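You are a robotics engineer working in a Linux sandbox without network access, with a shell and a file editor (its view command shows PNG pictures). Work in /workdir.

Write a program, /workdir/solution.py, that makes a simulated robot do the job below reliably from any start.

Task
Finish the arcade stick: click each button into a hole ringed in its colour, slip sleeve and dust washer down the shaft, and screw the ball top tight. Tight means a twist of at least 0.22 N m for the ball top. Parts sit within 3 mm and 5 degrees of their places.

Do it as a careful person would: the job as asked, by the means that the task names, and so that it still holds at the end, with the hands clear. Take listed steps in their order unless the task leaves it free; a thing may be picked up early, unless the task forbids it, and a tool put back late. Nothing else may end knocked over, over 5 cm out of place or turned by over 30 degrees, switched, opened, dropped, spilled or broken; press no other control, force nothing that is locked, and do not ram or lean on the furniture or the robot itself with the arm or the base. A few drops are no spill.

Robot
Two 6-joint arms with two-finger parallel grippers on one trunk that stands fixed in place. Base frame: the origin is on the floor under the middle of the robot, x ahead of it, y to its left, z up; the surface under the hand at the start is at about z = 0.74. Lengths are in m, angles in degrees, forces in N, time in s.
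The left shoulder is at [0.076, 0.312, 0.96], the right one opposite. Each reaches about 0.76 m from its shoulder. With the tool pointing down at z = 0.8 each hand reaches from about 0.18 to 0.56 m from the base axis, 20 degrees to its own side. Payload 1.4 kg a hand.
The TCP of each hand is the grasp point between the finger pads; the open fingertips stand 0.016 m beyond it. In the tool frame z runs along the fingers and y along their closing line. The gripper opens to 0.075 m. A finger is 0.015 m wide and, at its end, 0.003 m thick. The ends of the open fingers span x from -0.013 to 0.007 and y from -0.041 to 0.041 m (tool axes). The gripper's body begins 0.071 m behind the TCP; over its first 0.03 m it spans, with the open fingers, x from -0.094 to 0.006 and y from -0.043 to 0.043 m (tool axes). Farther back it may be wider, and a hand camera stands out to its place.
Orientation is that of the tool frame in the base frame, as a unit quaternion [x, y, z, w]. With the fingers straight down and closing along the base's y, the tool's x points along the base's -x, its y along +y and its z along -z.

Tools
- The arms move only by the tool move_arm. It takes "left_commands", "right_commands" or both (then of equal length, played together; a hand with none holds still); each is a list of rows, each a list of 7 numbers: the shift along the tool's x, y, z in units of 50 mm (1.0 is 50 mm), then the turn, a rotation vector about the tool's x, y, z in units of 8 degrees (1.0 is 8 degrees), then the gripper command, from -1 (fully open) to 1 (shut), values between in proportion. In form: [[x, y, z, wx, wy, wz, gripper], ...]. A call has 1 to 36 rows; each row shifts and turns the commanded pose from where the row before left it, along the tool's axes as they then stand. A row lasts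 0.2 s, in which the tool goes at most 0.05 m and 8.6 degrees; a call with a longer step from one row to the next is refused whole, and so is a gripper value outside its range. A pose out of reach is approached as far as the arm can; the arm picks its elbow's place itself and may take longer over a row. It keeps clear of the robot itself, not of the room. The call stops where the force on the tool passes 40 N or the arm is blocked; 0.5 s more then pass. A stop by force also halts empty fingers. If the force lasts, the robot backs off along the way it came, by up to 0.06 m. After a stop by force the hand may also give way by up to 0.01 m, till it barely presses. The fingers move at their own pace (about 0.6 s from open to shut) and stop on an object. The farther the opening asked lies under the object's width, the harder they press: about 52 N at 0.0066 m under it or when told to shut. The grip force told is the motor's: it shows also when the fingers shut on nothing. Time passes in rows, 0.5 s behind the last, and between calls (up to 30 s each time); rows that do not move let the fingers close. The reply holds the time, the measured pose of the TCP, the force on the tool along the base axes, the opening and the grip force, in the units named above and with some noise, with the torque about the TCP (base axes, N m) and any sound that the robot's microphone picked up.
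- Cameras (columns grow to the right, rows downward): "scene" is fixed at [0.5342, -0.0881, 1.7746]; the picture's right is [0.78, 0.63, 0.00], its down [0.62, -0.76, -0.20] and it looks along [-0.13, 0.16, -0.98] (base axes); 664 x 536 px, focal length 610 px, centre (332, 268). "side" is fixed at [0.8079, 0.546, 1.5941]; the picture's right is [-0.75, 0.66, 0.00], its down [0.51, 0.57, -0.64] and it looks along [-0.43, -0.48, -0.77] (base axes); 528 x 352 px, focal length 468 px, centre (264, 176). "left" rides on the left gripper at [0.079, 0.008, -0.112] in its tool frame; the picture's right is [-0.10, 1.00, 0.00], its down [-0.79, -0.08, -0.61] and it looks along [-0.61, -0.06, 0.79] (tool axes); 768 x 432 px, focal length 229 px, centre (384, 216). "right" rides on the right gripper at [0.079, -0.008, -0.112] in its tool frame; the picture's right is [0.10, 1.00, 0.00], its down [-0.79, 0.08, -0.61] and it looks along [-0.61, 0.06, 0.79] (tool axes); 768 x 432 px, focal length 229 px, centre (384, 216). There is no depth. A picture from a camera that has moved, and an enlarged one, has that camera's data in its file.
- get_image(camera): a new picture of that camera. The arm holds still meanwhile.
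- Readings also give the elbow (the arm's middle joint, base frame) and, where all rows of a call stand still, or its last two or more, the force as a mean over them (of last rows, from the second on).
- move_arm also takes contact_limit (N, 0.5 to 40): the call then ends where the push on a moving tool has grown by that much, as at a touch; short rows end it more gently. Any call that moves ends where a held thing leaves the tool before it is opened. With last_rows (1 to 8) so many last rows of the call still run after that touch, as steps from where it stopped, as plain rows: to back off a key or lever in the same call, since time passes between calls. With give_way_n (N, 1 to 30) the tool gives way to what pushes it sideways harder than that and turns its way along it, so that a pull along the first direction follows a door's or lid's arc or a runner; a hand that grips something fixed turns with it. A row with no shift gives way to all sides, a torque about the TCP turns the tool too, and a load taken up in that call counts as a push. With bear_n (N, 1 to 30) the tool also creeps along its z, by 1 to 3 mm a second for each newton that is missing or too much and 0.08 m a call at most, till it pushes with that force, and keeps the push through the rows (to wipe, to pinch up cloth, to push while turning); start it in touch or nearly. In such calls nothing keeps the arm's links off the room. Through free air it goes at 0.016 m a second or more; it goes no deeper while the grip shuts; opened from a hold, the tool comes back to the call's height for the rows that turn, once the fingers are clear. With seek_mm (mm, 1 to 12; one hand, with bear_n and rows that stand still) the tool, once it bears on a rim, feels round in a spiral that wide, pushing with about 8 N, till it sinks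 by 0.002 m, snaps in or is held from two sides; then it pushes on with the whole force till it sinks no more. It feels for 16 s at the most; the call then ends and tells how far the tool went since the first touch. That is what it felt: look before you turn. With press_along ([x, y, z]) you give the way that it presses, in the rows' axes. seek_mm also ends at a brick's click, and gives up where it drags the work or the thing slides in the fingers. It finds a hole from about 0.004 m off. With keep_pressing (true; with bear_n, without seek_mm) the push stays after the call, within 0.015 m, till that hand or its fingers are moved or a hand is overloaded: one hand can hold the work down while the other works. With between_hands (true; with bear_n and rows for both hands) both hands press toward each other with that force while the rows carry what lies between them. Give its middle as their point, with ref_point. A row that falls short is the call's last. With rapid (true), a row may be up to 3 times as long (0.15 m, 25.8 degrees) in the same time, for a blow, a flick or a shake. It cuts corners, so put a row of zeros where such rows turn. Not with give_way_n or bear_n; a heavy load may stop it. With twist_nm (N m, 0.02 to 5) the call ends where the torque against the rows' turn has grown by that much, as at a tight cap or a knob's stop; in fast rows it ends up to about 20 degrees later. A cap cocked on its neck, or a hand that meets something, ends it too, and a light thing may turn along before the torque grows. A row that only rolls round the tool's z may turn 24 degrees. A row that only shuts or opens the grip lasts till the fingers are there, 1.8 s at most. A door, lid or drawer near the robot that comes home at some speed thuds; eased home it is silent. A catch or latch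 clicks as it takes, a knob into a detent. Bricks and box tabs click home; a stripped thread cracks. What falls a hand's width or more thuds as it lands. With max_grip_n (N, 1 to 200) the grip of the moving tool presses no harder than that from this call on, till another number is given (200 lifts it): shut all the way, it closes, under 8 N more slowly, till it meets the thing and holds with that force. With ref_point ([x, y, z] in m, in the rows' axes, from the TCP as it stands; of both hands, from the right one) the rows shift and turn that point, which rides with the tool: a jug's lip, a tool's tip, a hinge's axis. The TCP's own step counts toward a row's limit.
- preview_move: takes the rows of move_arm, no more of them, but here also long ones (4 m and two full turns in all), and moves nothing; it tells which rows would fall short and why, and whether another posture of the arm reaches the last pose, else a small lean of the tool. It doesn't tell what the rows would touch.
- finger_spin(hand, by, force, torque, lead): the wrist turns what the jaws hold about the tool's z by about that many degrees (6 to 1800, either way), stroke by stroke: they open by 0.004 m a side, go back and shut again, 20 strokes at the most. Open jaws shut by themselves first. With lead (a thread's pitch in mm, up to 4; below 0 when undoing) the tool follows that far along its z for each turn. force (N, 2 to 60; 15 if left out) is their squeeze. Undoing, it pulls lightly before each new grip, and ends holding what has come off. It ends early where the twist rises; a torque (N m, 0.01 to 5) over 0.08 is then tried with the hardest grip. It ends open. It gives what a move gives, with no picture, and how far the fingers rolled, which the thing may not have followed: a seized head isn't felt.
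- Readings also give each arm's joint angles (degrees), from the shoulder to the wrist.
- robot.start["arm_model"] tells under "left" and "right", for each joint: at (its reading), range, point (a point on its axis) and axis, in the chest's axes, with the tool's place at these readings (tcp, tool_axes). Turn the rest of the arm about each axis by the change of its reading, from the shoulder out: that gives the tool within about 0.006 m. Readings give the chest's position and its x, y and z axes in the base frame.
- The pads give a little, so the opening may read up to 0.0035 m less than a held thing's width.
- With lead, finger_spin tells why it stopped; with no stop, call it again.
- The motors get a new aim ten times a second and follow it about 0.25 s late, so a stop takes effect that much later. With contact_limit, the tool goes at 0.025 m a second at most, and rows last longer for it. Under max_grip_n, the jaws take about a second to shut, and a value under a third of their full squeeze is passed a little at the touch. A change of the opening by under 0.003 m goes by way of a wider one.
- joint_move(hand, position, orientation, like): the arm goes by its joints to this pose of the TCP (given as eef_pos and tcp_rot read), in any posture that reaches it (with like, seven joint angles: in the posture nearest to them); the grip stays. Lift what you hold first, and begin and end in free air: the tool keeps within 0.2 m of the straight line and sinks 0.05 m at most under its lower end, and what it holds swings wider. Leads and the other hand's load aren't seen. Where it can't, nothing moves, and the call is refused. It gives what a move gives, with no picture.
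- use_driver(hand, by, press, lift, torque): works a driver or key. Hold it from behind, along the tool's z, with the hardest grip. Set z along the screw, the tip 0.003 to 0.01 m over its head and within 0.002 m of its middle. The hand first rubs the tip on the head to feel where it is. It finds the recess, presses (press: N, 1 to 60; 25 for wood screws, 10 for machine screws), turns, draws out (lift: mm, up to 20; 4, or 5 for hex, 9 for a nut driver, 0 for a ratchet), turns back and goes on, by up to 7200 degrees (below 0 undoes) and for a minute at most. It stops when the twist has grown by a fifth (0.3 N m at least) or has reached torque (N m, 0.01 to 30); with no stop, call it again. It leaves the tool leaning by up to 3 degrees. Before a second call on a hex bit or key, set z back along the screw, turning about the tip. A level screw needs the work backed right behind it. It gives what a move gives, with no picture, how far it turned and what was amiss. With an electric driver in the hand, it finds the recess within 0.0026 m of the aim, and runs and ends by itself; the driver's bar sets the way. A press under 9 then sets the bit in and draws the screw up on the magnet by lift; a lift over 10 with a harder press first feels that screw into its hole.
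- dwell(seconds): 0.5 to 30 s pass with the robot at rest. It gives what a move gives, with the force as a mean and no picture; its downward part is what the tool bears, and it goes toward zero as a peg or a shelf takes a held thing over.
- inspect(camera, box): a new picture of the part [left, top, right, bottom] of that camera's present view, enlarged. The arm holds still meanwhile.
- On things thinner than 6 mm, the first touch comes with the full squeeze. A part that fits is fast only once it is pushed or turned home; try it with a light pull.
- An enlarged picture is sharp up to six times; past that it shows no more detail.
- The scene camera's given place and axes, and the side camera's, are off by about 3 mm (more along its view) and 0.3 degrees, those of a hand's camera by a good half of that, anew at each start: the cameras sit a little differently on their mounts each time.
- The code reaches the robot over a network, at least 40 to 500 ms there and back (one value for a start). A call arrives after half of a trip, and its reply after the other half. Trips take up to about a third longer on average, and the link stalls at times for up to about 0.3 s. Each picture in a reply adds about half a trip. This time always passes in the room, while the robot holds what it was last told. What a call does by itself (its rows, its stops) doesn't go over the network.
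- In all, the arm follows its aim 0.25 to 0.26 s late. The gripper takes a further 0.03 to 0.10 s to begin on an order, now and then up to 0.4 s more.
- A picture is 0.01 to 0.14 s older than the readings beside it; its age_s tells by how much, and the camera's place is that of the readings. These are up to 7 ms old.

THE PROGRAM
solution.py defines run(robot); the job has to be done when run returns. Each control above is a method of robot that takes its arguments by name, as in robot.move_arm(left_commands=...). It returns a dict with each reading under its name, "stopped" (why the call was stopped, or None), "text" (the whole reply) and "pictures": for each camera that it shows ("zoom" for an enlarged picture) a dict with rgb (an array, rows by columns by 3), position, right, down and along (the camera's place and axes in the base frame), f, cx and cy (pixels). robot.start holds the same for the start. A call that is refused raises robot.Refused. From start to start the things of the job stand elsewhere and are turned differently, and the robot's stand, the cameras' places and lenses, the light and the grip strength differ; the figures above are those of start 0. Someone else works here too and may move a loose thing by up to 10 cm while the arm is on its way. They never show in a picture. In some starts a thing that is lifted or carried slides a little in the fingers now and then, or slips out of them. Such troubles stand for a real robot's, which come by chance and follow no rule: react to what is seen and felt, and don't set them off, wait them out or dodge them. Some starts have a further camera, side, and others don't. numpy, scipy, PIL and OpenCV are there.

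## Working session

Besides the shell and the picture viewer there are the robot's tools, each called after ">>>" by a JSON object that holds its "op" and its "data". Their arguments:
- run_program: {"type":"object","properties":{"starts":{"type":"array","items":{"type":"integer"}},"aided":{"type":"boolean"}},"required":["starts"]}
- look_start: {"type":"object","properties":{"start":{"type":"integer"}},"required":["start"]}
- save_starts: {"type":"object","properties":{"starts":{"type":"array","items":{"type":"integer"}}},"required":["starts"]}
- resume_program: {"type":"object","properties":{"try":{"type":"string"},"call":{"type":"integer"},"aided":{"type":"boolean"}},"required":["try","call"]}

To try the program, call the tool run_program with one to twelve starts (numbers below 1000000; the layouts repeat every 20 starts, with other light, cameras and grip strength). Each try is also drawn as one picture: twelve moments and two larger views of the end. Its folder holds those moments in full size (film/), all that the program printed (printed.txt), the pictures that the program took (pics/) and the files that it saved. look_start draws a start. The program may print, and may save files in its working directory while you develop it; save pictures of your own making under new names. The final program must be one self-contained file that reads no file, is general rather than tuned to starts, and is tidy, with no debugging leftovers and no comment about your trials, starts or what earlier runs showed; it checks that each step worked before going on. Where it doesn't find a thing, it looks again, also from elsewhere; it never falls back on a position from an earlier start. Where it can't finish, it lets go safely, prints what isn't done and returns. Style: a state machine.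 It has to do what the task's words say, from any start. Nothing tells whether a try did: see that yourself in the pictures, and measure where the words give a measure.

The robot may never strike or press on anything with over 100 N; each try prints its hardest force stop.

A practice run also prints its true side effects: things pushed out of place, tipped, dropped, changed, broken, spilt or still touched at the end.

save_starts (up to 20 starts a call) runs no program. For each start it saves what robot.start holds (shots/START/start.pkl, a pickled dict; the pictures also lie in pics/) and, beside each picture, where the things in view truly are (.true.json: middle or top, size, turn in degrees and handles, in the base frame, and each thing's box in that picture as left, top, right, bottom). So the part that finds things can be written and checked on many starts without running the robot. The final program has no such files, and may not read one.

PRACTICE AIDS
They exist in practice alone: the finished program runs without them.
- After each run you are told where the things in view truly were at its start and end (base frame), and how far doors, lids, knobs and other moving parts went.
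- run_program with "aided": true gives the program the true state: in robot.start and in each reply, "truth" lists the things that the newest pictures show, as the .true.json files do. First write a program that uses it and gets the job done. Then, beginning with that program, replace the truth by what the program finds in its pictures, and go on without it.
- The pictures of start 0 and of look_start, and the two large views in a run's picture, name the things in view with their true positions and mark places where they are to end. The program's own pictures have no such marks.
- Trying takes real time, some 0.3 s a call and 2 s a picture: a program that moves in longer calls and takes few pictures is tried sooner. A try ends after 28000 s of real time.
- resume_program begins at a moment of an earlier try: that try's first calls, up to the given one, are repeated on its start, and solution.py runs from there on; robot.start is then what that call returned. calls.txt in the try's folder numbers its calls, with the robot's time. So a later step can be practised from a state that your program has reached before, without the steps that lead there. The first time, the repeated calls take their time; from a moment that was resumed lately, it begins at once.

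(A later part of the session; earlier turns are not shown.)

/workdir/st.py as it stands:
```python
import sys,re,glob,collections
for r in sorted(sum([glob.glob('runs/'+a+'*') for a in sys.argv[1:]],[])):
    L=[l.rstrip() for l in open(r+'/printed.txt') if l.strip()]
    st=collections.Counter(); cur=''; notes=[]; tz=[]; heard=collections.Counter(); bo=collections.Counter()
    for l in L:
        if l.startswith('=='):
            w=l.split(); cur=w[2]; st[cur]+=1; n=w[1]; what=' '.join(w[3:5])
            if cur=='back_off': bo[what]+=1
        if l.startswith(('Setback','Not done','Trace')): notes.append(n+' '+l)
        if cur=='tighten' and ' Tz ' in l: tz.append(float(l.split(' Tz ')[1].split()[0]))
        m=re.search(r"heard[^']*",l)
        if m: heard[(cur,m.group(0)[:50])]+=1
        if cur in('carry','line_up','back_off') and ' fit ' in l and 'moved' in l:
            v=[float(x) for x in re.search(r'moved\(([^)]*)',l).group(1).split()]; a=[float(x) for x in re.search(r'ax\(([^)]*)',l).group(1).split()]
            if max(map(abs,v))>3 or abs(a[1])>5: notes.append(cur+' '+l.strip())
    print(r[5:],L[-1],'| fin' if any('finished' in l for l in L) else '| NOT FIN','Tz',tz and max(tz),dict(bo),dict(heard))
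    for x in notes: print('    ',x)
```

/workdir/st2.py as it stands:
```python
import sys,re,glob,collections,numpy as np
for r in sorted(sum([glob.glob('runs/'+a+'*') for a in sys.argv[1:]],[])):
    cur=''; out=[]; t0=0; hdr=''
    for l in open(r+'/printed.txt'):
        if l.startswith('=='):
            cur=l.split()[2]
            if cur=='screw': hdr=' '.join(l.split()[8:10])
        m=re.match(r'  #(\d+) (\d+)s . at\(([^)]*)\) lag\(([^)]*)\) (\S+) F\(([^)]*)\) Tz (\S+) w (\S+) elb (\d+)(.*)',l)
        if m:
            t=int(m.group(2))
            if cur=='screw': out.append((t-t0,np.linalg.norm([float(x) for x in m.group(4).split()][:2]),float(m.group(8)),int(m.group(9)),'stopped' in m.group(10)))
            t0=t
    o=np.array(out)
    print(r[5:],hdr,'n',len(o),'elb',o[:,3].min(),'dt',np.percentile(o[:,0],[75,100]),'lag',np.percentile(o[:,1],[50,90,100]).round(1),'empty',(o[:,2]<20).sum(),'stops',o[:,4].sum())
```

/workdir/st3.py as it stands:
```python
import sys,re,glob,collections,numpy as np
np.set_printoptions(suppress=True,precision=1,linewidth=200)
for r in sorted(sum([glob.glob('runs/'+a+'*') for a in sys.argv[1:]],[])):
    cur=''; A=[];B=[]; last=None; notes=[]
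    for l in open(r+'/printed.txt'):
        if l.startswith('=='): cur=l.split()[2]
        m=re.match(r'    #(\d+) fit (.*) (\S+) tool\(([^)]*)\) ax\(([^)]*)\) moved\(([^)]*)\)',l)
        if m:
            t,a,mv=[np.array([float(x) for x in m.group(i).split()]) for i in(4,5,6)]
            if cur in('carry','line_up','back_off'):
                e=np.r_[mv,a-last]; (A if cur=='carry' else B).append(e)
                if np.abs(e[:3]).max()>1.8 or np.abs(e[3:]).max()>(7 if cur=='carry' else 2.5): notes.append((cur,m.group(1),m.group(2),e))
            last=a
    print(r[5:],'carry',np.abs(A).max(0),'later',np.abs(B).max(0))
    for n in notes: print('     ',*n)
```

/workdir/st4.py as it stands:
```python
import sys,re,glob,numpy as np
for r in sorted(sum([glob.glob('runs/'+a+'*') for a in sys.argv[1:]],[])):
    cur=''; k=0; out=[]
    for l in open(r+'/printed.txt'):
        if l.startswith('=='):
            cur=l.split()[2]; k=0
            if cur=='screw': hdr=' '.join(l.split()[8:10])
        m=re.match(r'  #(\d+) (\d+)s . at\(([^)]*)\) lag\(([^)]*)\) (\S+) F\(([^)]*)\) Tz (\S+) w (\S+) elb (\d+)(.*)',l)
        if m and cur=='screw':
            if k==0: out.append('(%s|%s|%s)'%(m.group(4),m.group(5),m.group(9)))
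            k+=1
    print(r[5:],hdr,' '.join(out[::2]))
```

>>> {"op": "run_program", "data": {"starts": [52,53,54,55,56,57,58,59,60,61,62,63]}}

```text
start 52: the program ran to its end; ended at 616 s after 636 calls; force stops 0; side effects: none; picture: runs/017_start52/film.png
truly, at the start (base frame, m): arcade stick case middle [0.486, 0.09, 0.79], turned -87.0 degrees; shaft sleeve middle [0.551, 0.3, 0.761], turned 93.0 degrees; dust washer middle [0.536, 0.348, 0.76], turned 93.0 degrees; red arcade button middle [0.495, -0.099, 0.762], turned 93.0 degrees; green arcade button middle [0.408, 0.276, 0.762], turned 93.0 degrees; yellow arcade button middle [0.435, -0.167, 0.762], turned 93.0 degrees; blue arcade button middle [0.468, 0.344, 0.762], turned 93.0 degrees; blue arcade button middle [0.431, -0.103, 0.762], turned 93.0 degrees; red arcade button middle [0.405, 0.34, 0.762], turned 93.0 degrees; green arcade button middle [0.472, 0.28, 0.762], turned 93.0 degrees; yellow arcade button middle [0.499, -0.163, 0.762], turned 93.0 degrees; white arcade button middle [0.557, -0.096, 0.762], turned 93.0 degrees; white arcade button middle [0.561, -0.16, 0.762], turned 93.0 degrees; ball top middle [0.523, 0.268, 0.764], turned 93.0 degrees
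truly, at the end (base frame, m): arcade stick case middle [0.486, 0.091, 0.79], turned -87.0 degrees; shaft sleeve middle [0.475, 0.175, 0.811], turned 64.0 degrees; dust washer middle [0.475, 0.175, 0.799], turned 70.0 degrees; red arcade button middle [0.462, 0.022, 0.792], turned 106.0 degrees; green arcade button middle [0.443, 0.101, 0.792], turned 70.0 degrees; yellow arcade button middle [0.458, -0.018, 0.792], turned 110.0 degrees; blue arcade button middle [0.459, 0.062, 0.792], turned 56.0 degrees; blue arcade button middle [0.508, 0.025, 0.792], turned 109.0 degrees; red arcade button middle [0.489, 0.104, 0.792], turned 61.0 degrees; green arcade button middle [0.504, -0.016, 0.792], turned 61.0 degrees; yellow arcade button middle [0.505, 0.064, 0.792], turned 116.0 degrees; white arcade button middle [0.554, 0.047, 0.792], turned 109.0 degrees; white arcade button middle [0.557, 0.003, 0.792], turned 107.0 degrees; ball top middle [0.475, 0.176, 0.84], turned -26.0 degrees

start 53: the program ran to its end; ended at 741 s after 606 calls; force stops 0; side effects: none; picture: runs/017_start53/film.png
truly, at the start (base frame, m): arcade stick case middle [0.441, 0.099, 0.79], turned -96.0 degrees; shaft sleeve middle [0.541, 0.294, 0.761], turned 84.0 degrees; dust washer middle [0.534, 0.344, 0.76], turned 84.0 degrees; red arcade button middle [0.419, -0.09, 0.762], turned 84.0 degrees; green arcade button middle [0.396, 0.295, 0.762], turned 84.0 degrees; yellow arcade button middle [0.349, -0.147, 0.762], turned 84.0 degrees; blue arcade button middle [0.467, 0.351, 0.762], turned 84.0 degrees; blue arcade button middle [0.356, -0.083, 0.762], turned 84.0 degrees; red arcade button middle [0.403, 0.358, 0.762], turned 84.0 degrees; green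 arcade button middle [0.46, 0.288, 0.762], turned 84.0 degrees; yellow arcade button middle [0.412, -0.154, 0.762], turned 84.0 degrees; white arcade button middle [0.481, -0.097, 0.762], turned 84.0 degrees; white arcade button middle [0.474, -0.16, 0.762], turned 84.0 degrees; ball top middle [0.508, 0.268, 0.764], turned 84.0 degrees
truly, at the end (base frame, m): arcade stick case middle [0.442, 0.099, 0.79], turned -96.0 degrees; shaft sleeve middle [0.446, 0.184, 0.811], turned 64.0 degrees; dust washer middle [0.446, 0.185, 0.799], turned 61.0 degrees; red arcade button middle [0.407, 0.035, 0.792], turned 98.0 degrees; green arcade button middle [0.402, 0.116, 0.792], turned 56.0 degrees; yellow arcade button middle [0.397, -0.004, 0.792], turned 96.0 degrees; blue arcade button middle [0.411, 0.075, 0.792], turned 45.0 degrees; blue arcade button middle [0.453, 0.03, 0.792], turned 102.0 degrees; red arcade button middle [0.447, 0.111, 0.792], turned 48.0 degrees; green arcade button middle [0.442, -0.009, 0.792], turned 46.0 degrees; yellow arcade button middle [0.457, 0.07, 0.792], turned 104.0 degrees; white arcade button middle [0.503, 0.044, 0.792], turned 95.0 degrees; white arcade button middle [0.498, 0.001, 0.792], turned 99.0 degrees; ball top middle [0.445, 0.184, 0.84], turned -31.0 degrees

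start 54: the program ran to its end; ended at 642 s after 513 calls; force stops 0; side effects: none; picture: runs/017_start54/film.png
truly, at the start (base frame, m): arcade stick case middle [0.441, 0.009, 0.79], turned -89.0 degrees; shaft sleeve middle [0.514, 0.216, 0.761], turned 91.0 degrees; dust washer middle [0.501, 0.264, 0.76], turned 91.0 degrees; red arcade button middle [0.443, -0.181, 0.762], turned 91.0 degrees; green arcade button middle [0.37, 0.197, 0.762], turned 91.0 degrees; yellow arcade button middle [0.381, -0.247, 0.762], turned 91.0 degrees; blue arcade button middle [0.433, 0.263, 0.762], turned 91.0 degrees; blue arcade button middle [0.379, -0.183, 0.762], turned 91.0 degrees; red arcade button middle [0.369, 0.261, 0.762], turned 91.0 degrees; green arcade button middle [0.434, 0.199, 0.762], turned 91.0 degrees; yellow arcade button middle [0.445, -0.245, 0.762], turned 91.0 degrees; white arcade button middle [0.505, -0.18, 0.762], turned 91.0 degrees; white arcade button middle [0.507, -0.244, 0.762], turned 91.0 degrees; ball top middle [0.485, 0.185, 0.764], turned 91.0 degrees; frame bar middle [0.52, 0.669, 0.749], turned -180.0 degrees; red t-shirt middle [0.627, 0.453, 0.809], its own corners (two of the hem, then the upper outer ends) [[0.785, 0.494, 0.798], [0.783, 0.403, 0.8], [0.68, 0.352, 0.809], [0.684, 0.552, 0.808]], the middle of its top edge [0.807, 0.449, 0.785], 28% lying open
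truly, at the end (base frame, m): arcade stick case middle [0.441, 0.009, 0.79], turned -89.0 degrees; shaft sleeve middle [0.434, 0.094, 0.811], turned 37.0 degrees; dust washer middle [0.434, 0.093, 0.799], turned 68.0 degrees; red arcade button middle [0.415, -0.059, 0.792], turned 108.0 degrees; green arcade button middle [0.399, 0.02, 0.792], turned 69.0 degrees; yellow arcade button middle [0.41, -0.1, 0.792], turned 111.0 degrees; blue arcade button middle [0.414, -0.019, 0.792], turned 56.0 degrees; blue arcade button middle [0.461, -0.058, 0.792], turned 102.0 degrees; red arcade button middle [0.445, 0.021, 0.792], turned 62.0 degrees; green arcade button middle [0.456, -0.099, 0.792], turned 59.0 degrees; yellow arcade button middle [0.46, -0.018, 0.792], turned 118.0 degrees; white arcade button middle [0.508, -0.037, 0.792], turned 107.0 degrees; white arcade button middle [0.509, -0.081, 0.792], turned 108.0 degrees; ball top middle [0.433, 0.094, 0.84], turned 119.0 degrees; red t-shirt middle [0.627, 0.453, 0.809], its own corners (two of the hem, then the upper outer ends) [[0.785, 0.494, 0.798], [0.783, 0.403, 0.8], [0.68, 0.352, 0.809], [0.684, 0.552, 0.808]], the middle of its top edge [0.807, 0.449, 0.785], 28% lying open; teal t-shirt middle [0.627, 0.453, 0.789], its own corners (two of the hem, then the upper outer ends) [[0.785, 0.494, 0.786], [0.783, 0.403, 0.787], [0.68, 0.352, 0.788], [0.684, 0.552, 0.788]], the middle of its top edge [0.81, 0.449, 0.781], 29% lying open

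start 55: the program ran to its end; ended at 676 s after 603 calls; force stops 0; side effects: none; picture: runs/017_start55/film.png
truly, at the start (base frame, m): arcade stick case middle [0.484, -0.049, 0.79], turned -85.0 degrees; shaft sleeve middle [0.544, 0.162, 0.761], turned 95.0 degrees; dust washer middle [0.527, 0.21, 0.76], turned 95.0 degrees; red arcade button middle [0.499, -0.239, 0.762], turned 95.0 degrees; green arcade button middle [0.401, 0.134, 0.762], turned 95.0 degrees; yellow arcade button middle [0.44, -0.308, 0.762], turned 95.0 degrees; blue arcade button middle [0.46, 0.204, 0.762], turned 95.0 degrees; blue arcade button middle [0.435, -0.244, 0.762], turned 95.0 degrees; red arcade button middle [0.396, 0.198, 0.762], turned 95.0 degrees; green arcade button middle [0.465, 0.14, 0.762], turned 95.0 degrees; yellow arcade button middle [0.504, -0.302, 0.762], turned 95.0 degrees; white arcade button middle [0.56, -0.233, 0.762], turned 95.0 degrees; white arcade button middle [0.566, -0.297, 0.762], turned 95.0 degrees; ball top middle [0.516, 0.129, 0.764], turned 95.0 degrees; orange block middle [0.48, 0.727, 0.77], turned -90.0 degrees; frame bar middle [0.57, 0.619, 0.749], turned -180.0 degrees
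truly, at the end (base frame, m): arcade stick case middle [0.484, -0.05, 0.79], turned -85.0 degrees; shaft sleeve middle [0.471, 0.034, 0.811], turned 43.0 degrees; dust washer middle [0.472, 0.034, 0.799], turned 73.0 degrees; red arcade button middle [0.462, -0.12, 0.792], turned 111.0 degrees; green arcade button middle [0.506, -0.156, 0.792], turned 61.0 degrees; yellow arcade button middle [0.459, -0.161, 0.792], turned 106.0 degrees; blue arcade button middle [0.459, -0.08, 0.793], turned 66.0 degrees; blue arcade button middle [0.508, -0.116, 0.792], turned 108.0 degrees; red arcade button middle [0.487, -0.037, 0.792], turned 71.0 degrees; green arcade button middle [0.442, -0.041, 0.792], turned 75.0 degrees; yellow arcade button middle [0.505, -0.076, 0.792], turned 122.0 degrees; white arcade button middle [0.554, -0.092, 0.792], turned 110.0 degrees; white arcade button middle [0.558, -0.136, 0.792], turned 113.0 degrees; ball top middle [0.471, 0.034, 0.84], turned 103.0 degrees

start 56: the program ran to its end; ended at 729 s after 558 calls; force stops 0; side effects: none; picture: runs/017_start56/film.png
truly, at the start (base frame, m): arcade stick case middle [0.45, 0.06, 0.79], turned -92.0 degrees; shaft sleeve middle [0.535, 0.262, 0.761], turned 88.0 degrees; dust washer middle [0.525, 0.312, 0.76], turned 88.0 degrees; red arcade button middle [0.442, -0.13, 0.762], turned 88.0 degrees; green arcade button middle [0.391, 0.252, 0.762], turned 88.0 degrees; yellow arcade button middle [0.376, -0.192, 0.762], turned 88.0 degrees; blue arcade button middle [0.457, 0.314, 0.762], turned 88.0 degrees; blue arcade button middle [0.378, -0.128, 0.762], turned 88.0 degrees; red arcade button middle [0.393, 0.316, 0.762], turned 88.0 degrees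; green arcade button middle [0.455, 0.25, 0.762], turned 88.0 degrees; yellow arcade button middle [0.44, -0.194, 0.762], turned 88.0 degrees; white arcade button middle [0.504, -0.132, 0.762], turned 88.0 degrees; white arcade button middle [0.502, -0.196, 0.762], turned 88.0 degrees; ball top middle [0.504, 0.233, 0.764], turned 88.0 degrees
truly, at the end (base frame, m): arcade stick case middle [0.451, 0.061, 0.79], turned -92.0 degrees; shaft sleeve middle [0.449, 0.146, 0.811], turned 63.0 degrees; dust washer middle [0.449, 0.146, 0.799], turned 64.0 degrees; red arcade button middle [0.421, -0.006, 0.792], turned 103.0 degrees; green arcade button middle [0.41, 0.074, 0.792], turned 64.0 degrees; yellow arcade button middle [0.413, -0.046, 0.792], turned 105.0 degrees; blue arcade button middle [0.422, 0.034, 0.792], turned 50.0 degrees; blue arcade button middle [0.467, -0.008, 0.792], turned 95.0 degrees; red arcade button middle [0.456, 0.072, 0.792], turned 55.0 degrees; green arcade button middle [0.459, -0.048, 0.792], turned 54.0 degrees; yellow arcade button middle [0.468, 0.032, 0.792], turned 112.0 degrees; white arcade button middle [0.516, 0.01, 0.792], turned 106.0 degrees; white arcade button middle [0.514, -0.034, 0.792], turned 105.0 degrees; ball top middle [0.449, 0.146, 0.84], turned 124.0 degrees

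start 57: the program ran to its end; ended at 776 s after 523 calls; force stops 0; side effects: none; picture: runs/017_start57/film.png
truly, at the start (base frame, m): arcade stick case middle [0.439, 0.007, 0.79], turned -90.0 degrees; shaft sleeve middle [0.516, 0.213, 0.761], turned 90.0 degrees; dust washer middle [0.504, 0.261, 0.76], turned 90.0 degrees; red arcade button middle [0.438, -0.183, 0.762], turned 90.0 degrees; green arcade button middle [0.372, 0.197, 0.762], turned 90.0 degrees; yellow arcade button middle [0.375, -0.247, 0.762], turned 90.0 degrees; blue arcade button middle [0.436, 0.261, 0.762], turned 90.0 degrees; blue arcade button middle [0.374, -0.183, 0.762], turned 90.0 degrees; red arcade button middle [0.372, 0.261, 0.762], turned 90.0 degrees; green arcade button middle [0.436, 0.197, 0.762], turned 90.0 degrees; yellow arcade button middle [0.439, -0.247, 0.762], turned 90.0 degrees; white arcade button middle [0.5, -0.183, 0.762], turned 90.0 degrees; white arcade button middle [0.501, -0.247, 0.762], turned 90.0 degrees; ball top middle [0.486, 0.182, 0.764], turned 90.0 degrees; kit board middle [0.439, 0.007, 0.751], turned -90.0 degrees; frame bar middle [0.52, 0.669, 0.749], turned -180.0 degrees
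truly, at the end (base frame, m): arcade stick case middle [0.439, 0.008, 0.79], turned -90.0 degrees; shaft sleeve middle [0.433, 0.093, 0.811], turned 45.0 degrees; dust washer middle [0.433, 0.092, 0.799], turned 66.0 degrees; red arcade button middle [0.411, -0.06, 0.792], turned 107.0 degrees; green arcade button middle [0.397, 0.02, 0.792], turned 68.0 degrees; yellow arcade button middle [0.406, -0.1, 0.792], turned 110.0 degrees; blue arcade button middle [0.411, -0.02, 0.792], turned 54.0 degrees; blue arcade button middle [0.457, -0.06, 0.792], turned 102.0 degrees; red arcade button middle [0.443, 0.02, 0.792], turned 62.0 degrees; green arcade button middle [0.452, -0.1, 0.792], turned 59.0 degrees; yellow arcade button middle [0.457, -0.02, 0.792], turned 116.0 degrees; white arcade button middle [0.505, -0.039, 0.792], turned 106.0 degrees; white arcade button middle [0.506, -0.083, 0.792], turned 108.0 degrees; ball top middle [0.432, 0.093, 0.84], turned 113.0 degrees; red t-shirt middle [0.626, 0.453, 0.809], its own corners (two of the hem, then the upper outer ends) [[0.785, 0.494, 0.798], [0.783, 0.404, 0.8], [0.679, 0.352, 0.809], [0.684, 0.553, 0.808]], the middle of its top edge [0.807, 0.449, 0.785], 28% lying open; teal t-shirt middle [0.627, 0.453, 0.789], its own corners (two of the hem, then the upper outer ends) [[0.785, 0.495, 0.786], [0.783, 0.403, 0.787], [0.679, 0.352, 0.788], [0.684, 0.553, 0.788]], the middle of its top edge [0.81, 0.449, 0.781], 29% lying open

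start 58: the program ran to its end; ended at 553 s after 512 calls; force stops 0; side effects: none; picture: runs/017_start58/film.png
truly, at the start (base frame, m): arcade stick case middle [0.369, -0.021, 0.79], turned -89.0 degrees; shaft sleeve middle [0.443, 0.186, 0.761], turned 91.0 degrees; dust washer middle [0.43, 0.235, 0.76], turned 91.0 degrees; red arcade button middle [0.37, -0.211, 0.762], turned 91.0 degrees; green arcade button middle [0.299, 0.168, 0.762], turned 91.0 degrees; yellow arcade button middle [0.307, -0.276, 0.762], turned 91.0 degrees; blue arcade button middle [0.362, 0.233, 0.762], turned 91.0 degrees; blue arcade button middle [0.306, -0.212, 0.762], turned 91.0 degrees; red arcade button middle [0.298, 0.232, 0.762], turned 91.0 degrees; green arcade button middle [0.363, 0.169, 0.762], turned 91.0 degrees; yellow arcade button middle [0.371, -0.275, 0.762], turned 91.0 degrees; white arcade button middle [0.432, -0.21, 0.762], turned 91.0 degrees; white arcade button middle [0.433, -0.274, 0.762], turned 91.0 degrees; ball top middle [0.414, 0.155, 0.764], turned 91.0 degrees; kit board middle [0.369, -0.021, 0.751], turned -89.0 degrees; red t-shirt middle [0.627, 0.453, 0.809], its own corners (two of the hem, then the upper outer ends) [[0.785, 0.494, 0.798], [0.783, 0.403, 0.8], [0.68, 0.352, 0.809], [0.684, 0.552, 0.808]], the middle of its top edge [0.807, 0.449, 0.785], 28% lying open
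truly, at the end (base frame, m): arcade stick case middle [0.368, -0.019, 0.79], turned -89.0 degrees; shaft sleeve middle [0.361, 0.065, 0.811], turned 42.0 degrees; dust washer middle [0.361, 0.065, 0.799], turned 63.0 degrees; red arcade button middle [0.342, -0.088, 0.792], turned 112.0 degrees; green arcade button middle [0.326, -0.008, 0.792], turned 70.0 degrees; yellow arcade button middle [0.336, -0.128, 0.792], turned 116.0 degrees; blue arcade button middle [0.341, -0.048, 0.792], turned 52.0 degrees; blue arcade button middle [0.387, -0.087, 0.792], turned 115.0 degrees; red arcade button middle [0.372, -0.007, 0.792], turned 60.0 degrees; green arcade button middle [0.382, -0.127, 0.792], turned 60.0 degrees; yellow arcade button middle [0.387, -0.047, 0.792], turned 124.0 degrees; white arcade button middle [0.435, -0.066, 0.792], turned 109.0 degrees; white arcade button middle [0.436, -0.11, 0.792], turned 113.0 degrees; ball top middle [0.361, 0.065, 0.84], turned 118.0 degrees; red t-shirt middle [0.627, 0.453, 0.809], its own corners (two of the hem, then the upper outer ends) [[0.785, 0.494, 0.798], [0.783, 0.403, 0.8], [0.68, 0.352, 0.809], [0.684, 0.552, 0.808]], the middle of its top edge [0.807, 0.449, 0.785], 28% lying open; teal t-shirt middle [0.627, 0.453, 0.789], its own corners (two of the hem, then the upper outer ends) [[0.785, 0.494, 0.786], [0.783, 0.403, 0.787], [0.68, 0.352, 0.788], [0.684, 0.552, 0.788]], the middle of its top edge [0.81, 0.449, 0.781], 29% lying open

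start 59: the program ran to its end; ended at 691 s after 503 calls; force stops 0; side effects: none; picture: runs/017_start59/film.png
truly, at the start (base frame, m): arcade stick case middle [0.412, 0.06, 0.79], turned -93.0 degrees; shaft sleeve middle [0.5, 0.261, 0.761], turned 87.0 degrees; dust washer middle [0.49, 0.31, 0.76], turned 87.0 degrees; red arcade button middle [0.401, -0.13, 0.762], turned 87.0 degrees; green arcade button middle [0.355, 0.253, 0.762], turned 87.0 degrees; yellow arcade button middle [0.333, -0.191, 0.762], turned 87.0 degrees; blue arcade button middle [0.423, 0.314, 0.762], turned 87.0 degrees; blue arcade button middle [0.337, -0.127, 0.762], turned 87.0 degrees; red arcade button middle [0.359, 0.317, 0.762], turned 87.0 degrees; green arcade button middle [0.419, 0.25, 0.762], turned 87.0 degrees; yellow arcade button middle [0.397, -0.194, 0.762], turned 87.0 degrees; white arcade button middle [0.462, -0.133, 0.762], turned 87.0 degrees; white arcade button middle [0.459, -0.197, 0.762], turned 87.0 degrees; ball top middle [0.469, 0.232, 0.764], turned 87.0 degrees; kit board middle [0.412, 0.06, 0.751], turned -93.0 degrees; red t-shirt middle [0.626, 0.503, 0.809], its own corners (two of the hem, then the upper outer ends) [[0.785, 0.544, 0.798], [0.783, 0.454, 0.8], [0.679, 0.402, 0.809], [0.684, 0.603, 0.808]], the middle of its top edge [0.807, 0.499, 0.785], 28% lying open
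truly, at the end (base frame, m): arcade stick case middle [0.412, 0.06, 0.79], turned -93.0 degrees; shaft sleeve middle [0.412, 0.146, 0.811], turned 58.0 degrees; dust washer middle [0.412, 0.146, 0.799], turned 61.0 degrees; red arcade button middle [0.381, -0.006, 0.792], turned 102.0 degrees; green arcade button middle [0.371, 0.075, 0.792], turned 59.0 degrees; yellow arcade button middle [0.373, -0.046, 0.792], turned 104.0 degrees; blue arcade button middle [0.383, 0.034, 0.792], turned 45.0 degrees; blue arcade button middle [0.427, -0.008, 0.792], turned 94.0 degrees; red arcade button middle [0.417, 0.072, 0.792], turned 51.0 degrees; green arcade button middle [0.419, -0.048, 0.792], turned 51.0 degrees; yellow arcade button middle [0.429, 0.032, 0.792], turned 112.0 degrees; white arcade button middle [0.476, 0.009, 0.792], turned 100.0 degrees; white arcade button middle [0.474, -0.035, 0.792], turned 106.0 degrees; ball top middle [0.411, 0.146, 0.84], turned -29.0 degrees; red t-shirt middle [0.626, 0.503, 0.809], its own corners (two of the hem, then the upper outer ends) [[0.785, 0.544, 0.798], [0.783, 0.454, 0.8], [0.679, 0.402, 0.809], [0.684, 0.603, 0.808]], the middle of its top edge [0.807, 0.499, 0.785], 28% lying open; teal t-shirt middle [0.626, 0.503, 0.789], its own corners (two of the hem, then the upper outer ends) [[0.785, 0.545, 0.786], [0.783, 0.453, 0.787], [0.679, 0.402, 0.788], [0.684, 0.603, 0.788]], the middle of its top edge [0.81, 0.499, 0.781], 29% lying open

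start 60: the program ran to its end; ended at 780 s after 538 calls; force stops 0; side effects: none; picture: runs/017_start60/film.png
truly, at the start (base frame, m): arcade stick case middle [0.486, 0.047, 0.79], turned -88.0 degrees; shaft sleeve middle [0.557, 0.254, 0.761], turned 92.0 degrees; dust washer middle [0.543, 0.303, 0.76], turned 92.0 degrees; red arcade button middle [0.491, -0.143, 0.762], turned 92.0 degrees; green arcade button middle [0.413, 0.234, 0.762], turned 92.0 degrees; yellow arcade button middle [0.429, -0.21, 0.762], turned 92.0 degrees; blue arcade button middle [0.475, 0.3, 0.762], turned 92.0 degrees; blue arcade button middle [0.427, -0.146, 0.762], turned 92.0 degrees; red arcade button middle [0.411, 0.298, 0.762], turned 92.0 degrees; green arcade button middle [0.477, 0.236, 0.762], turned 92.0 degrees; yellow arcade button middle [0.493, -0.207, 0.762], turned 92.0 degrees; white arcade button middle [0.553, -0.141, 0.762], turned 92.0 degrees; white arcade button middle [0.555, -0.205, 0.762], turned 92.0 degrees; ball top middle [0.528, 0.223, 0.764], turned 92.0 degrees
truly, at the end (base frame, m): arcade stick case middle [0.487, 0.047, 0.79], turned -88.0 degrees; shaft sleeve middle [0.479, 0.131, 0.811], turned 58.0 degrees; dust washer middle [0.479, 0.131, 0.799], turned 70.0 degrees; red arcade button middle [0.461, -0.022, 0.792], turned 106.0 degrees; green arcade button middle [0.445, 0.058, 0.792], turned 69.0 degrees; yellow arcade button middle [0.457, -0.062, 0.792], turned 109.0 degrees; blue arcade button middle [0.46, 0.018, 0.792], turned 57.0 degrees; blue arcade button middle [0.507, -0.02, 0.792], turned 102.0 degrees; red arcade button middle [0.491, 0.059, 0.792], turned 62.0 degrees; green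 arcade button middle [0.503, -0.061, 0.792], turned 60.0 degrees; yellow arcade button middle [0.506, 0.02, 0.792], turned 115.0 degrees; white arcade button middle [0.555, 0.001, 0.792], turned 106.0 degrees; white arcade button middle [0.556, -0.043, 0.792], turned 109.0 degrees; ball top middle [0.478, 0.132, 0.84], turned 129.0 degrees

start 61: the program ran to its end; ended at 617 s after 550 calls; force stops 0; side effects: none; picture: runs/017_start61/film.png
truly, at the start (base frame, m): arcade stick case middle [0.455, 0.077, 0.79], turned -88.0 degrees; shaft sleeve middle [0.527, 0.284, 0.761], turned 92.0 degrees; dust washer middle [0.514, 0.333, 0.76], turned 92.0 degrees; red arcade button middle [0.458, -0.113, 0.762], turned 92.0 degrees; green arcade button middle [0.384, 0.266, 0.762], turned 92.0 degrees; yellow arcade button middle [0.396, -0.178, 0.762], turned 92.0 degrees; blue arcade button middle [0.446, 0.331, 0.762], turned 92.0 degrees; blue arcade button middle [0.394, -0.114, 0.762], turned 92.0 degrees; red arcade button middle [0.382, 0.33, 0.762], turned 92.0 degrees; green arcade button middle [0.448, 0.267, 0.762], turned 92.0 degrees; yellow arcade button middle [0.46, -0.177, 0.762], turned 92.0 degrees; white arcade button middle [0.52, -0.111, 0.762], turned 92.0 degrees; white arcade button middle [0.522, -0.175, 0.762], turned 92.0 degrees; ball top middle [0.498, 0.254, 0.764], turned 92.0 degrees; kit board middle [0.455, 0.077, 0.751], turned -88.0 degrees
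truly, at the end (base frame, m): arcade stick case middle [0.455, 0.078, 0.79], turned -88.0 degrees; shaft sleeve middle [0.447, 0.163, 0.811], turned 63.0 degrees; dust washer middle [0.447, 0.162, 0.799], turned 68.0 degrees; red arcade button middle [0.429, 0.009, 0.792], turned 106.0 degrees; green arcade button middle [0.412, 0.089, 0.792], turned 68.0 degrees; yellow arcade button middle [0.424, -0.031, 0.792], turned 108.0 degrees; blue arcade button middle [0.427, 0.049, 0.792], turned 53.0 degrees; blue arcade button middle [0.475, 0.011, 0.792], turned 99.0 degrees; red arcade button middle [0.458, 0.09, 0.792], turned 59.0 degrees; green arcade button middle [0.47, -0.03, 0.792], turned 58.0 degrees; yellow arcade button middle [0.473, 0.05, 0.792], turned 115.0 degrees; white arcade button middle [0.522, 0.032, 0.792], turned 104.0 degrees; white arcade button middle [0.523, -0.012, 0.792], turned 102.0 degrees; ball top middle [0.446, 0.163, 0.84], turned -25.0 degrees

start 62: the program ran to its end; ended at 710 s after 566 calls; force stops 0; side effects: none; picture: runs/017_start62/film.png
truly, at the start (base frame, m): arcade stick case middle [0.481, -0.025, 0.79], turned -88.0 degrees; shaft sleeve middle [0.551, 0.183, 0.761], turned 92.0 degrees; dust washer middle [0.537, 0.232, 0.76], turned 92.0 degrees; red arcade button middle [0.487, -0.215, 0.762], turned 92.0 degrees; green arcade button middle [0.408, 0.163, 0.762], turned 92.0 degrees; yellow arcade button middle [0.426, -0.281, 0.762], turned 92.0 degrees; blue arcade button middle [0.469, 0.229, 0.762], turned 92.0 degrees; blue arcade button middle [0.423, -0.217, 0.762], turned 92.0 degrees; red arcade button middle [0.405, 0.226, 0.762], turned 92.0 degrees; green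 arcade button middle [0.472, 0.165, 0.762], turned 92.0 degrees; yellow arcade button middle [0.49, -0.279, 0.762], turned 92.0 degrees; white arcade button middle [0.549, -0.212, 0.762], turned 92.0 degrees; white arcade button middle [0.552, -0.276, 0.762], turned 92.0 degrees; ball top middle [0.522, 0.152, 0.764], turned 92.0 degrees
truly, at the end (base frame, m): arcade stick case middle [0.482, -0.024, 0.79], turned -88.0 degrees; shaft sleeve middle [0.473, 0.06, 0.811], turned 50.0 degrees; dust washer middle [0.473, 0.06, 0.799], turned 71.0 degrees; red arcade button middle [0.456, -0.093, 0.792], turned 108.0 degrees; green arcade button middle [0.498, -0.132, 0.792], turned 59.0 degrees; yellow arcade button middle [0.452, -0.133, 0.792], turned 112.0 degrees; blue arcade button middle [0.455, -0.053, 0.792], turned 59.0 degrees; blue arcade button middle [0.502, -0.091, 0.792], turned 105.0 degrees; red arcade button middle [0.485, -0.012, 0.792], turned 68.0 degrees; green arcade button middle [0.439, -0.014, 0.792], turned 70.0 degrees; yellow arcade button middle [0.501, -0.051, 0.792], turned 119.0 degrees; white arcade button middle [0.55, -0.07, 0.792], turned 106.0 degrees; white arcade button middle [0.551, -0.114, 0.792], turned 110.0 degrees; ball top middle [0.472, 0.061, 0.84], turned 109.0 degrees

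start 63: the program ran to its end; ended at 572 s after 510 calls; force stops 0; side effects: none; picture: runs/017_start63/film.png
truly, at the start (base frame, m): arcade stick case middle [0.433, 0.048, 0.79], turned -88.0 degrees; shaft sleeve middle [0.504, 0.256, 0.761], turned 92.0 degrees; dust washer middle [0.49, 0.304, 0.76], turned 92.0 degrees; red arcade button middle [0.437, -0.142, 0.762], turned 92.0 degrees; green arcade button middle [0.36, 0.236, 0.762], turned 92.0 degrees; yellow arcade button middle [0.376, -0.208, 0.762], turned 92.0 degrees; blue arcade button middle [0.422, 0.302, 0.762], turned 92.0 degrees; blue arcade button middle [0.373, -0.144, 0.762], turned 92.0 degrees; red arcade button middle [0.358, 0.3, 0.762], turned 92.0 degrees; green arcade button middle [0.424, 0.238, 0.762], turned 92.0 degrees; yellow arcade button middle [0.44, -0.206, 0.762], turned 92.0 degrees; white arcade button middle [0.499, -0.14, 0.762], turned 92.0 degrees; white arcade button middle [0.502, -0.203, 0.762], turned 92.0 degrees; ball top middle [0.475, 0.225, 0.764], turned 92.0 degrees; red t-shirt middle [0.627, 0.503, 0.809], its own corners (two of the hem, then the upper outer ends) [[0.785, 0.544, 0.798], [0.783, 0.453, 0.8], [0.68, 0.402, 0.809], [0.684, 0.602, 0.808]], the middle of its top edge [0.807, 0.499, 0.785], 28% lying open; frame bar middle [0.52, 0.719, 0.749], turned -180.0 degrees
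truly, at the end (base frame, m): arcade stick case middle [0.433, 0.049, 0.79], turned -88.0 degrees; shaft sleeve middle [0.424, 0.133, 0.811], turned 54.0 degrees; dust washer middle [0.425, 0.133, 0.799], turned 67.0 degrees; red arcade button middle [0.407, -0.02, 0.792], turned 108.0 degrees; green arcade button middle [0.391, 0.059, 0.792], turned 67.0 degrees; yellow arcade button middle [0.403, -0.06, 0.792], turned 111.0 degrees; blue arcade button middle [0.406, 0.02, 0.792], turned 53.0 degrees; blue arcade button middle [0.453, -0.019, 0.792], turned 101.0 degrees; red arcade button middle [0.437, 0.061, 0.792], turned 59.0 degrees; green arcade button middle [0.449, -0.059, 0.792], turned 59.0 degrees; yellow arcade button middle [0.452, 0.021, 0.792], turned 117.0 degrees; white arcade button middle [0.501, 0.003, 0.792], turned 106.0 degrees; white arcade button middle [0.502, -0.041, 0.792], turned 109.0 degrees; ball top middle [0.424, 0.134, 0.84], turned 127.0 degrees; red t-shirt middle [0.627, 0.503, 0.809], its own corners (two of the hem, then the upper outer ends) [[0.785, 0.544, 0.798], [0.783, 0.453, 0.8], [0.68, 0.402, 0.809], [0.684, 0.602, 0.808]], the middle of its top edge [0.807, 0.499, 0.785], 28% lying open; teal t-shirt middle [0.627, 0.503, 0.789], its own corners (two of the hem, then the upper outer ends) [[0.785, 0.544, 0.786], [0.783, 0.453, 0.787], [0.68, 0.402, 0.788], [0.684, 0.602, 0.788]], the middle of its top edge [0.81, 0.499, 0.781], 29% lying open
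```

```bash
cd /workdir; python st.py 017; python st2.py 017; python st4.py 017; python st3.py 017 | tail -20
```

```text
017_start52 END calls 636 wall 950 | fin Tz 0.46 {'white button': 5} {('press', 'heard: snap'): 10}
     #408 Setback in press: the white button hasn't clicked in
017_start53 END calls 606 wall 1100 | fin Tz 0.47 {'blue button': 1, 'yellow button': 2, 'white button': 1, 'sleeve left': 1} {('press', 'heard: snap'): 10}
017_start54 END calls 513 wall 981 | fin Tz 0.45 {'yellow button': 1, 'green button': 1} {('press', 'heard: snap'): 10}
017_start55 END calls 603 wall 1177 | fin Tz 0.56 {'sleeve left': 2} {('press', 'heard: snap'): 10, ('drop_in', 'heard: pop, pop'): 1}
017_start56 END calls 558 wall 1141 | fin Tz 0.48 {'red button': 1, 'green button': 1} {('press', 'heard: snap'): 10}
     #168 Setback in approach: the white button isn't where it was seen
017_start57 END calls 523 wall 1024 | fin Tz 0.47 {'blue button': 2} {('press', 'heard: snap'): 10}
017_start58 END calls 512 wall 875 | fin Tz 0.51 {} {('press', 'heard: snap'): 10}
     #43 Setback in approach: the blue button isn't where it was seen
017_start59 END calls 503 wall 1023 | fin Tz 0.49 {} {('press', 'heard: snap'): 10}
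017_start60 END calls 538 wall 1014 | fin Tz 0.44 {'yellow button': 1} {('press', 'heard: snap'): 10}
017_start61 END calls 550 wall 1052 | fin Tz 0.51 {'yellow button': 2, 'ball top': 1} {('press', 'heard: snap'): 10}
     #308 Setback in approach: the white button isn't where it was seen
017_start62 END calls 566 wall 1147 | fin Tz 0.45 {'green button': 1, 'sleeve left': 1} {('press', 'heard: snap'): 10}
017_start63 END calls 510 wall 904 | fin Tz 0.49 {'blue button': 1} {('press', 'heard: snap'): 10}
017_start52 lean 10 n 48 elb 80.0 dt [6. 7.] lag [0.9 1.9 2.6] empty 0 stops 1.0
017_start53 lean 10 n 48 elb 86.0 dt [6. 7.] lag [1.2 2.8 5.9] empty 0 stops 1.0
017_start54 lean 10 n 48 elb 84.0 dt [6. 7.] lag [0.8 1.7 2.7] empty 0 stops 1.0
017_start55 lean 17 n 72 elb 64.0 dt [4. 6.] lag [1.  1.6 3.7] empty 0 stops 1.0
017_start56 lean 10 n 48 elb 87.0 dt [6. 7.] lag [1.  1.9 2.9] empty 0 stops 1.0
017_start57 lean 10 n 48 elb 83.0 dt [7. 8.] lag [1.3 2.4 4. ] empty 0 stops 1.0
017_start58 lean 10 n 48 elb 99.0 dt [6. 7.] lag [1.3 1.9 4.8] empty 0 stops 1.0
017_start59 lean 10 n 48 elb 98.0 dt [6. 7.] lag [1.1 2.4 3.6] empty 0 stops 1.0
017_start60 lean 10 n 48 elb 64.0 dt [7. 7.] lag [1.6 2.8 5. ] empty 0 stops 1.0
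017_start61 lean 10 n 48 elb 86.0 dt [6. 6.] lag [1.1 2.5 3.8] empty 0 stops 1.0
017_start62 lean 12 n 48 elb 56.0 dt [6. 7.] lag [1.5 3.5 6.8] empty 0 stops 1.0
017_start63 lean 10 n 48 elb 93.0 dt [6. 6.] lag [1.1 2.  2.9] empty 0 stops 1.0
017_start52 lean 10 (1.0 -0.4 0.6|0.7|80) (-1.3 -1.4 -1.4|0.7|80) (0.8 1.1 -0.9|0.7|80) (-0.2 -0.3 -1.5|1.0|81) (-1.7 0.1 -0.8|1.1|81) (-1.5 0.0 -1.5|1.0|81)
017_start53 lean 10 (0.6 -3.6 -1.0|0.6|86) (-1.8 -1.0 -1.7|1.0|87) (-1.8 0.1 -0.4|1.1|86) (-2.1 0.7 -0.4|1.3|86) (-1.1 -1.0 0.1|1.7|86) (-0.1 0.6 -1.1|1.2|86)
017_start54 lean 10 (0.0 -0.7 -0.5|0.3|84) (-0.4 1.1 0.2|0.3|84) (-0.1 0.5 0.0|0.4|84) (1.2 -1.2 0.9|0.4|84) (0.8 0.2 0.2|0.4|84) (0.0 -1.1 1.0|0.7|85)
017_start55 lean 17 (0.8 0.8 1.2|0.5|66) (-0.4 -0.7 0.6|0.3|66) (0.3 0.7 0.4|0.6|67) (0.6 0.9 -0.8|0.5|67) (0.1 -0.7 0.3|0.5|66) (1.2 0.4 -0.7|0.5|67) (0.0 0.2 -0.1|0.6|67) (-0.2 -0.9 0.1|0.3|67) (1.4 -0.2 0.3|0.7|66)
017_start56 lean 10 (-1.2 -0.6 0.8|0.8|88) (1.1 -0.7 0.9|0.3|87) (1.2 -0.5 0.7|0.5|88) (0.6 0.3 -0.6|0.6|88) (1.4 0.1 0.8|0.5|87) (2.0 -0.5 0.4|0.6|88)
017_start57 lean 10 (0.8 0.8 2.1|0.5|83) (0.2 -0.7 0.8|0.7|84) (-1.5 1.6 -0.8|0.6|84) (-0.3 -0.3 -0.4|0.4|84) (-1.3 -1.5 0.4|0.7|84) (-1.1 1.0 0.1|0.6|85)
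017_start58 lean 10 (0.1 -0.2 1.2|0.4|100) (-1.3 1.2 -1.1|0.3|100) (-0.2 -1.4 0.0|0.5|100) (0.7 0.9 -0.5|0.5|100) (-2.2 -0.5 -0.0|0.9|100) (0.1 -1.7 1.2|0.8|100)
017_start59 lean 10 (2.3 0.1 -1.6|0.6|99) (1.4 -0.7 -0.2|0.7|98) (2.0 -0.5 0.8|0.7|99) (2.1 -1.3 0.6|0.9|99) (2.9 0.2 1.0|0.8|99) (0.7 -0.1 0.7|1.2|99)
017_start60 lean 10 (-1.2 -3.1 -0.4|0.5|65) (0.8 -1.5 0.4|0.2|64) (0.5 -2.5 0.9|0.4|64) (0.2 -3.2 0.3|0.6|64) (1.0 -2.0 0.1|0.3|64) (2.7 -0.4 -1.1|0.4|65)
017_start61 lean 10 (2.1 -1.4 -2.0|0.6|86) (1.0 -1.3 -0.6|0.5|86) (-0.4 0.6 -0.3|0.3|86) (-0.5 -1.4 -0.2|0.5|87) (0.9 0.9 -0.6|0.6|87) (-0.4 -0.4 0.4|0.4|87)
017_start62 lean 12 (-2.1 0.3 1.1|0.7|58) (-0.4 -0.9 0.2|0.5|57) (0.7 -0.9 0.2|1.0|56) (0.7 0.4 0.4|0.7|57) (0.6 0.7 0.2|0.9|57) (0.9 0.4 0.2|1.0|56)
017_start63 lean 10 (-1.4 -1.5 0.0|0.8|93) (0.0 -1.8 -0.6|0.5|93) (1.2 -0.8 1.0|0.3|93) (-0.2 -1.9 1.0|0.6|93) (0.9 -1.4 0.5|0.2|93) (-1.3 -1.0 -0.0|0.4|94)
017_start52 carry [1.1 0.3 1.2 0.5 1.8] later [0.5 0.2 0.7 1.  0.7]
017_start53 carry [0.9 0.4 0.8 0.9 1.3] later [0.3 0.1 0.3 0.9 0.2]
017_start54 carry [1.3 0.2 1.  0.6 1.8] later [0.9 0.1 1.8 0.5 0.2]
017_start55 carry [1.3 0.3 0.6 2.  2. ] later [0.3 0.1 0.6 0.2 0.1]
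017_start56 carry [1.1 0.3 0.9 1.2 1.5] later [0.5 0.1 1.  0.4 0.1]
017_start57 carry [0.9 0.3 0.7 0.9 1.6] later [0.6 0.1 0.8 0.9 0.1]
017_start58 carry [1.3 0.2 1.  0.9 1.9] later [0.1 0.1 0.2 0.1 0.2]
017_start59 carry [1.4 0.2 0.7 1.6 1.6] later [0.4 0.1 0.9 0.9 0.6]
017_start60 carry [0.7 0.2 1.2 0.9 3.9] later [0.4 0.  0.8 0.4 0.2]
017_start61 carry [1.  0.3 1.3 2.9 2.9] later [0.4 0.  0.4 1.3 0.1]
017_start62 carry [1.4 0.2 1.1 3.9 2.4] later [0.5 0.1 0.7 0.8 0.9]
017_start63 carry [1.  0.3 0.8 1.4 1.8] later [0.6 0.  0.9 1.  0.1]
```

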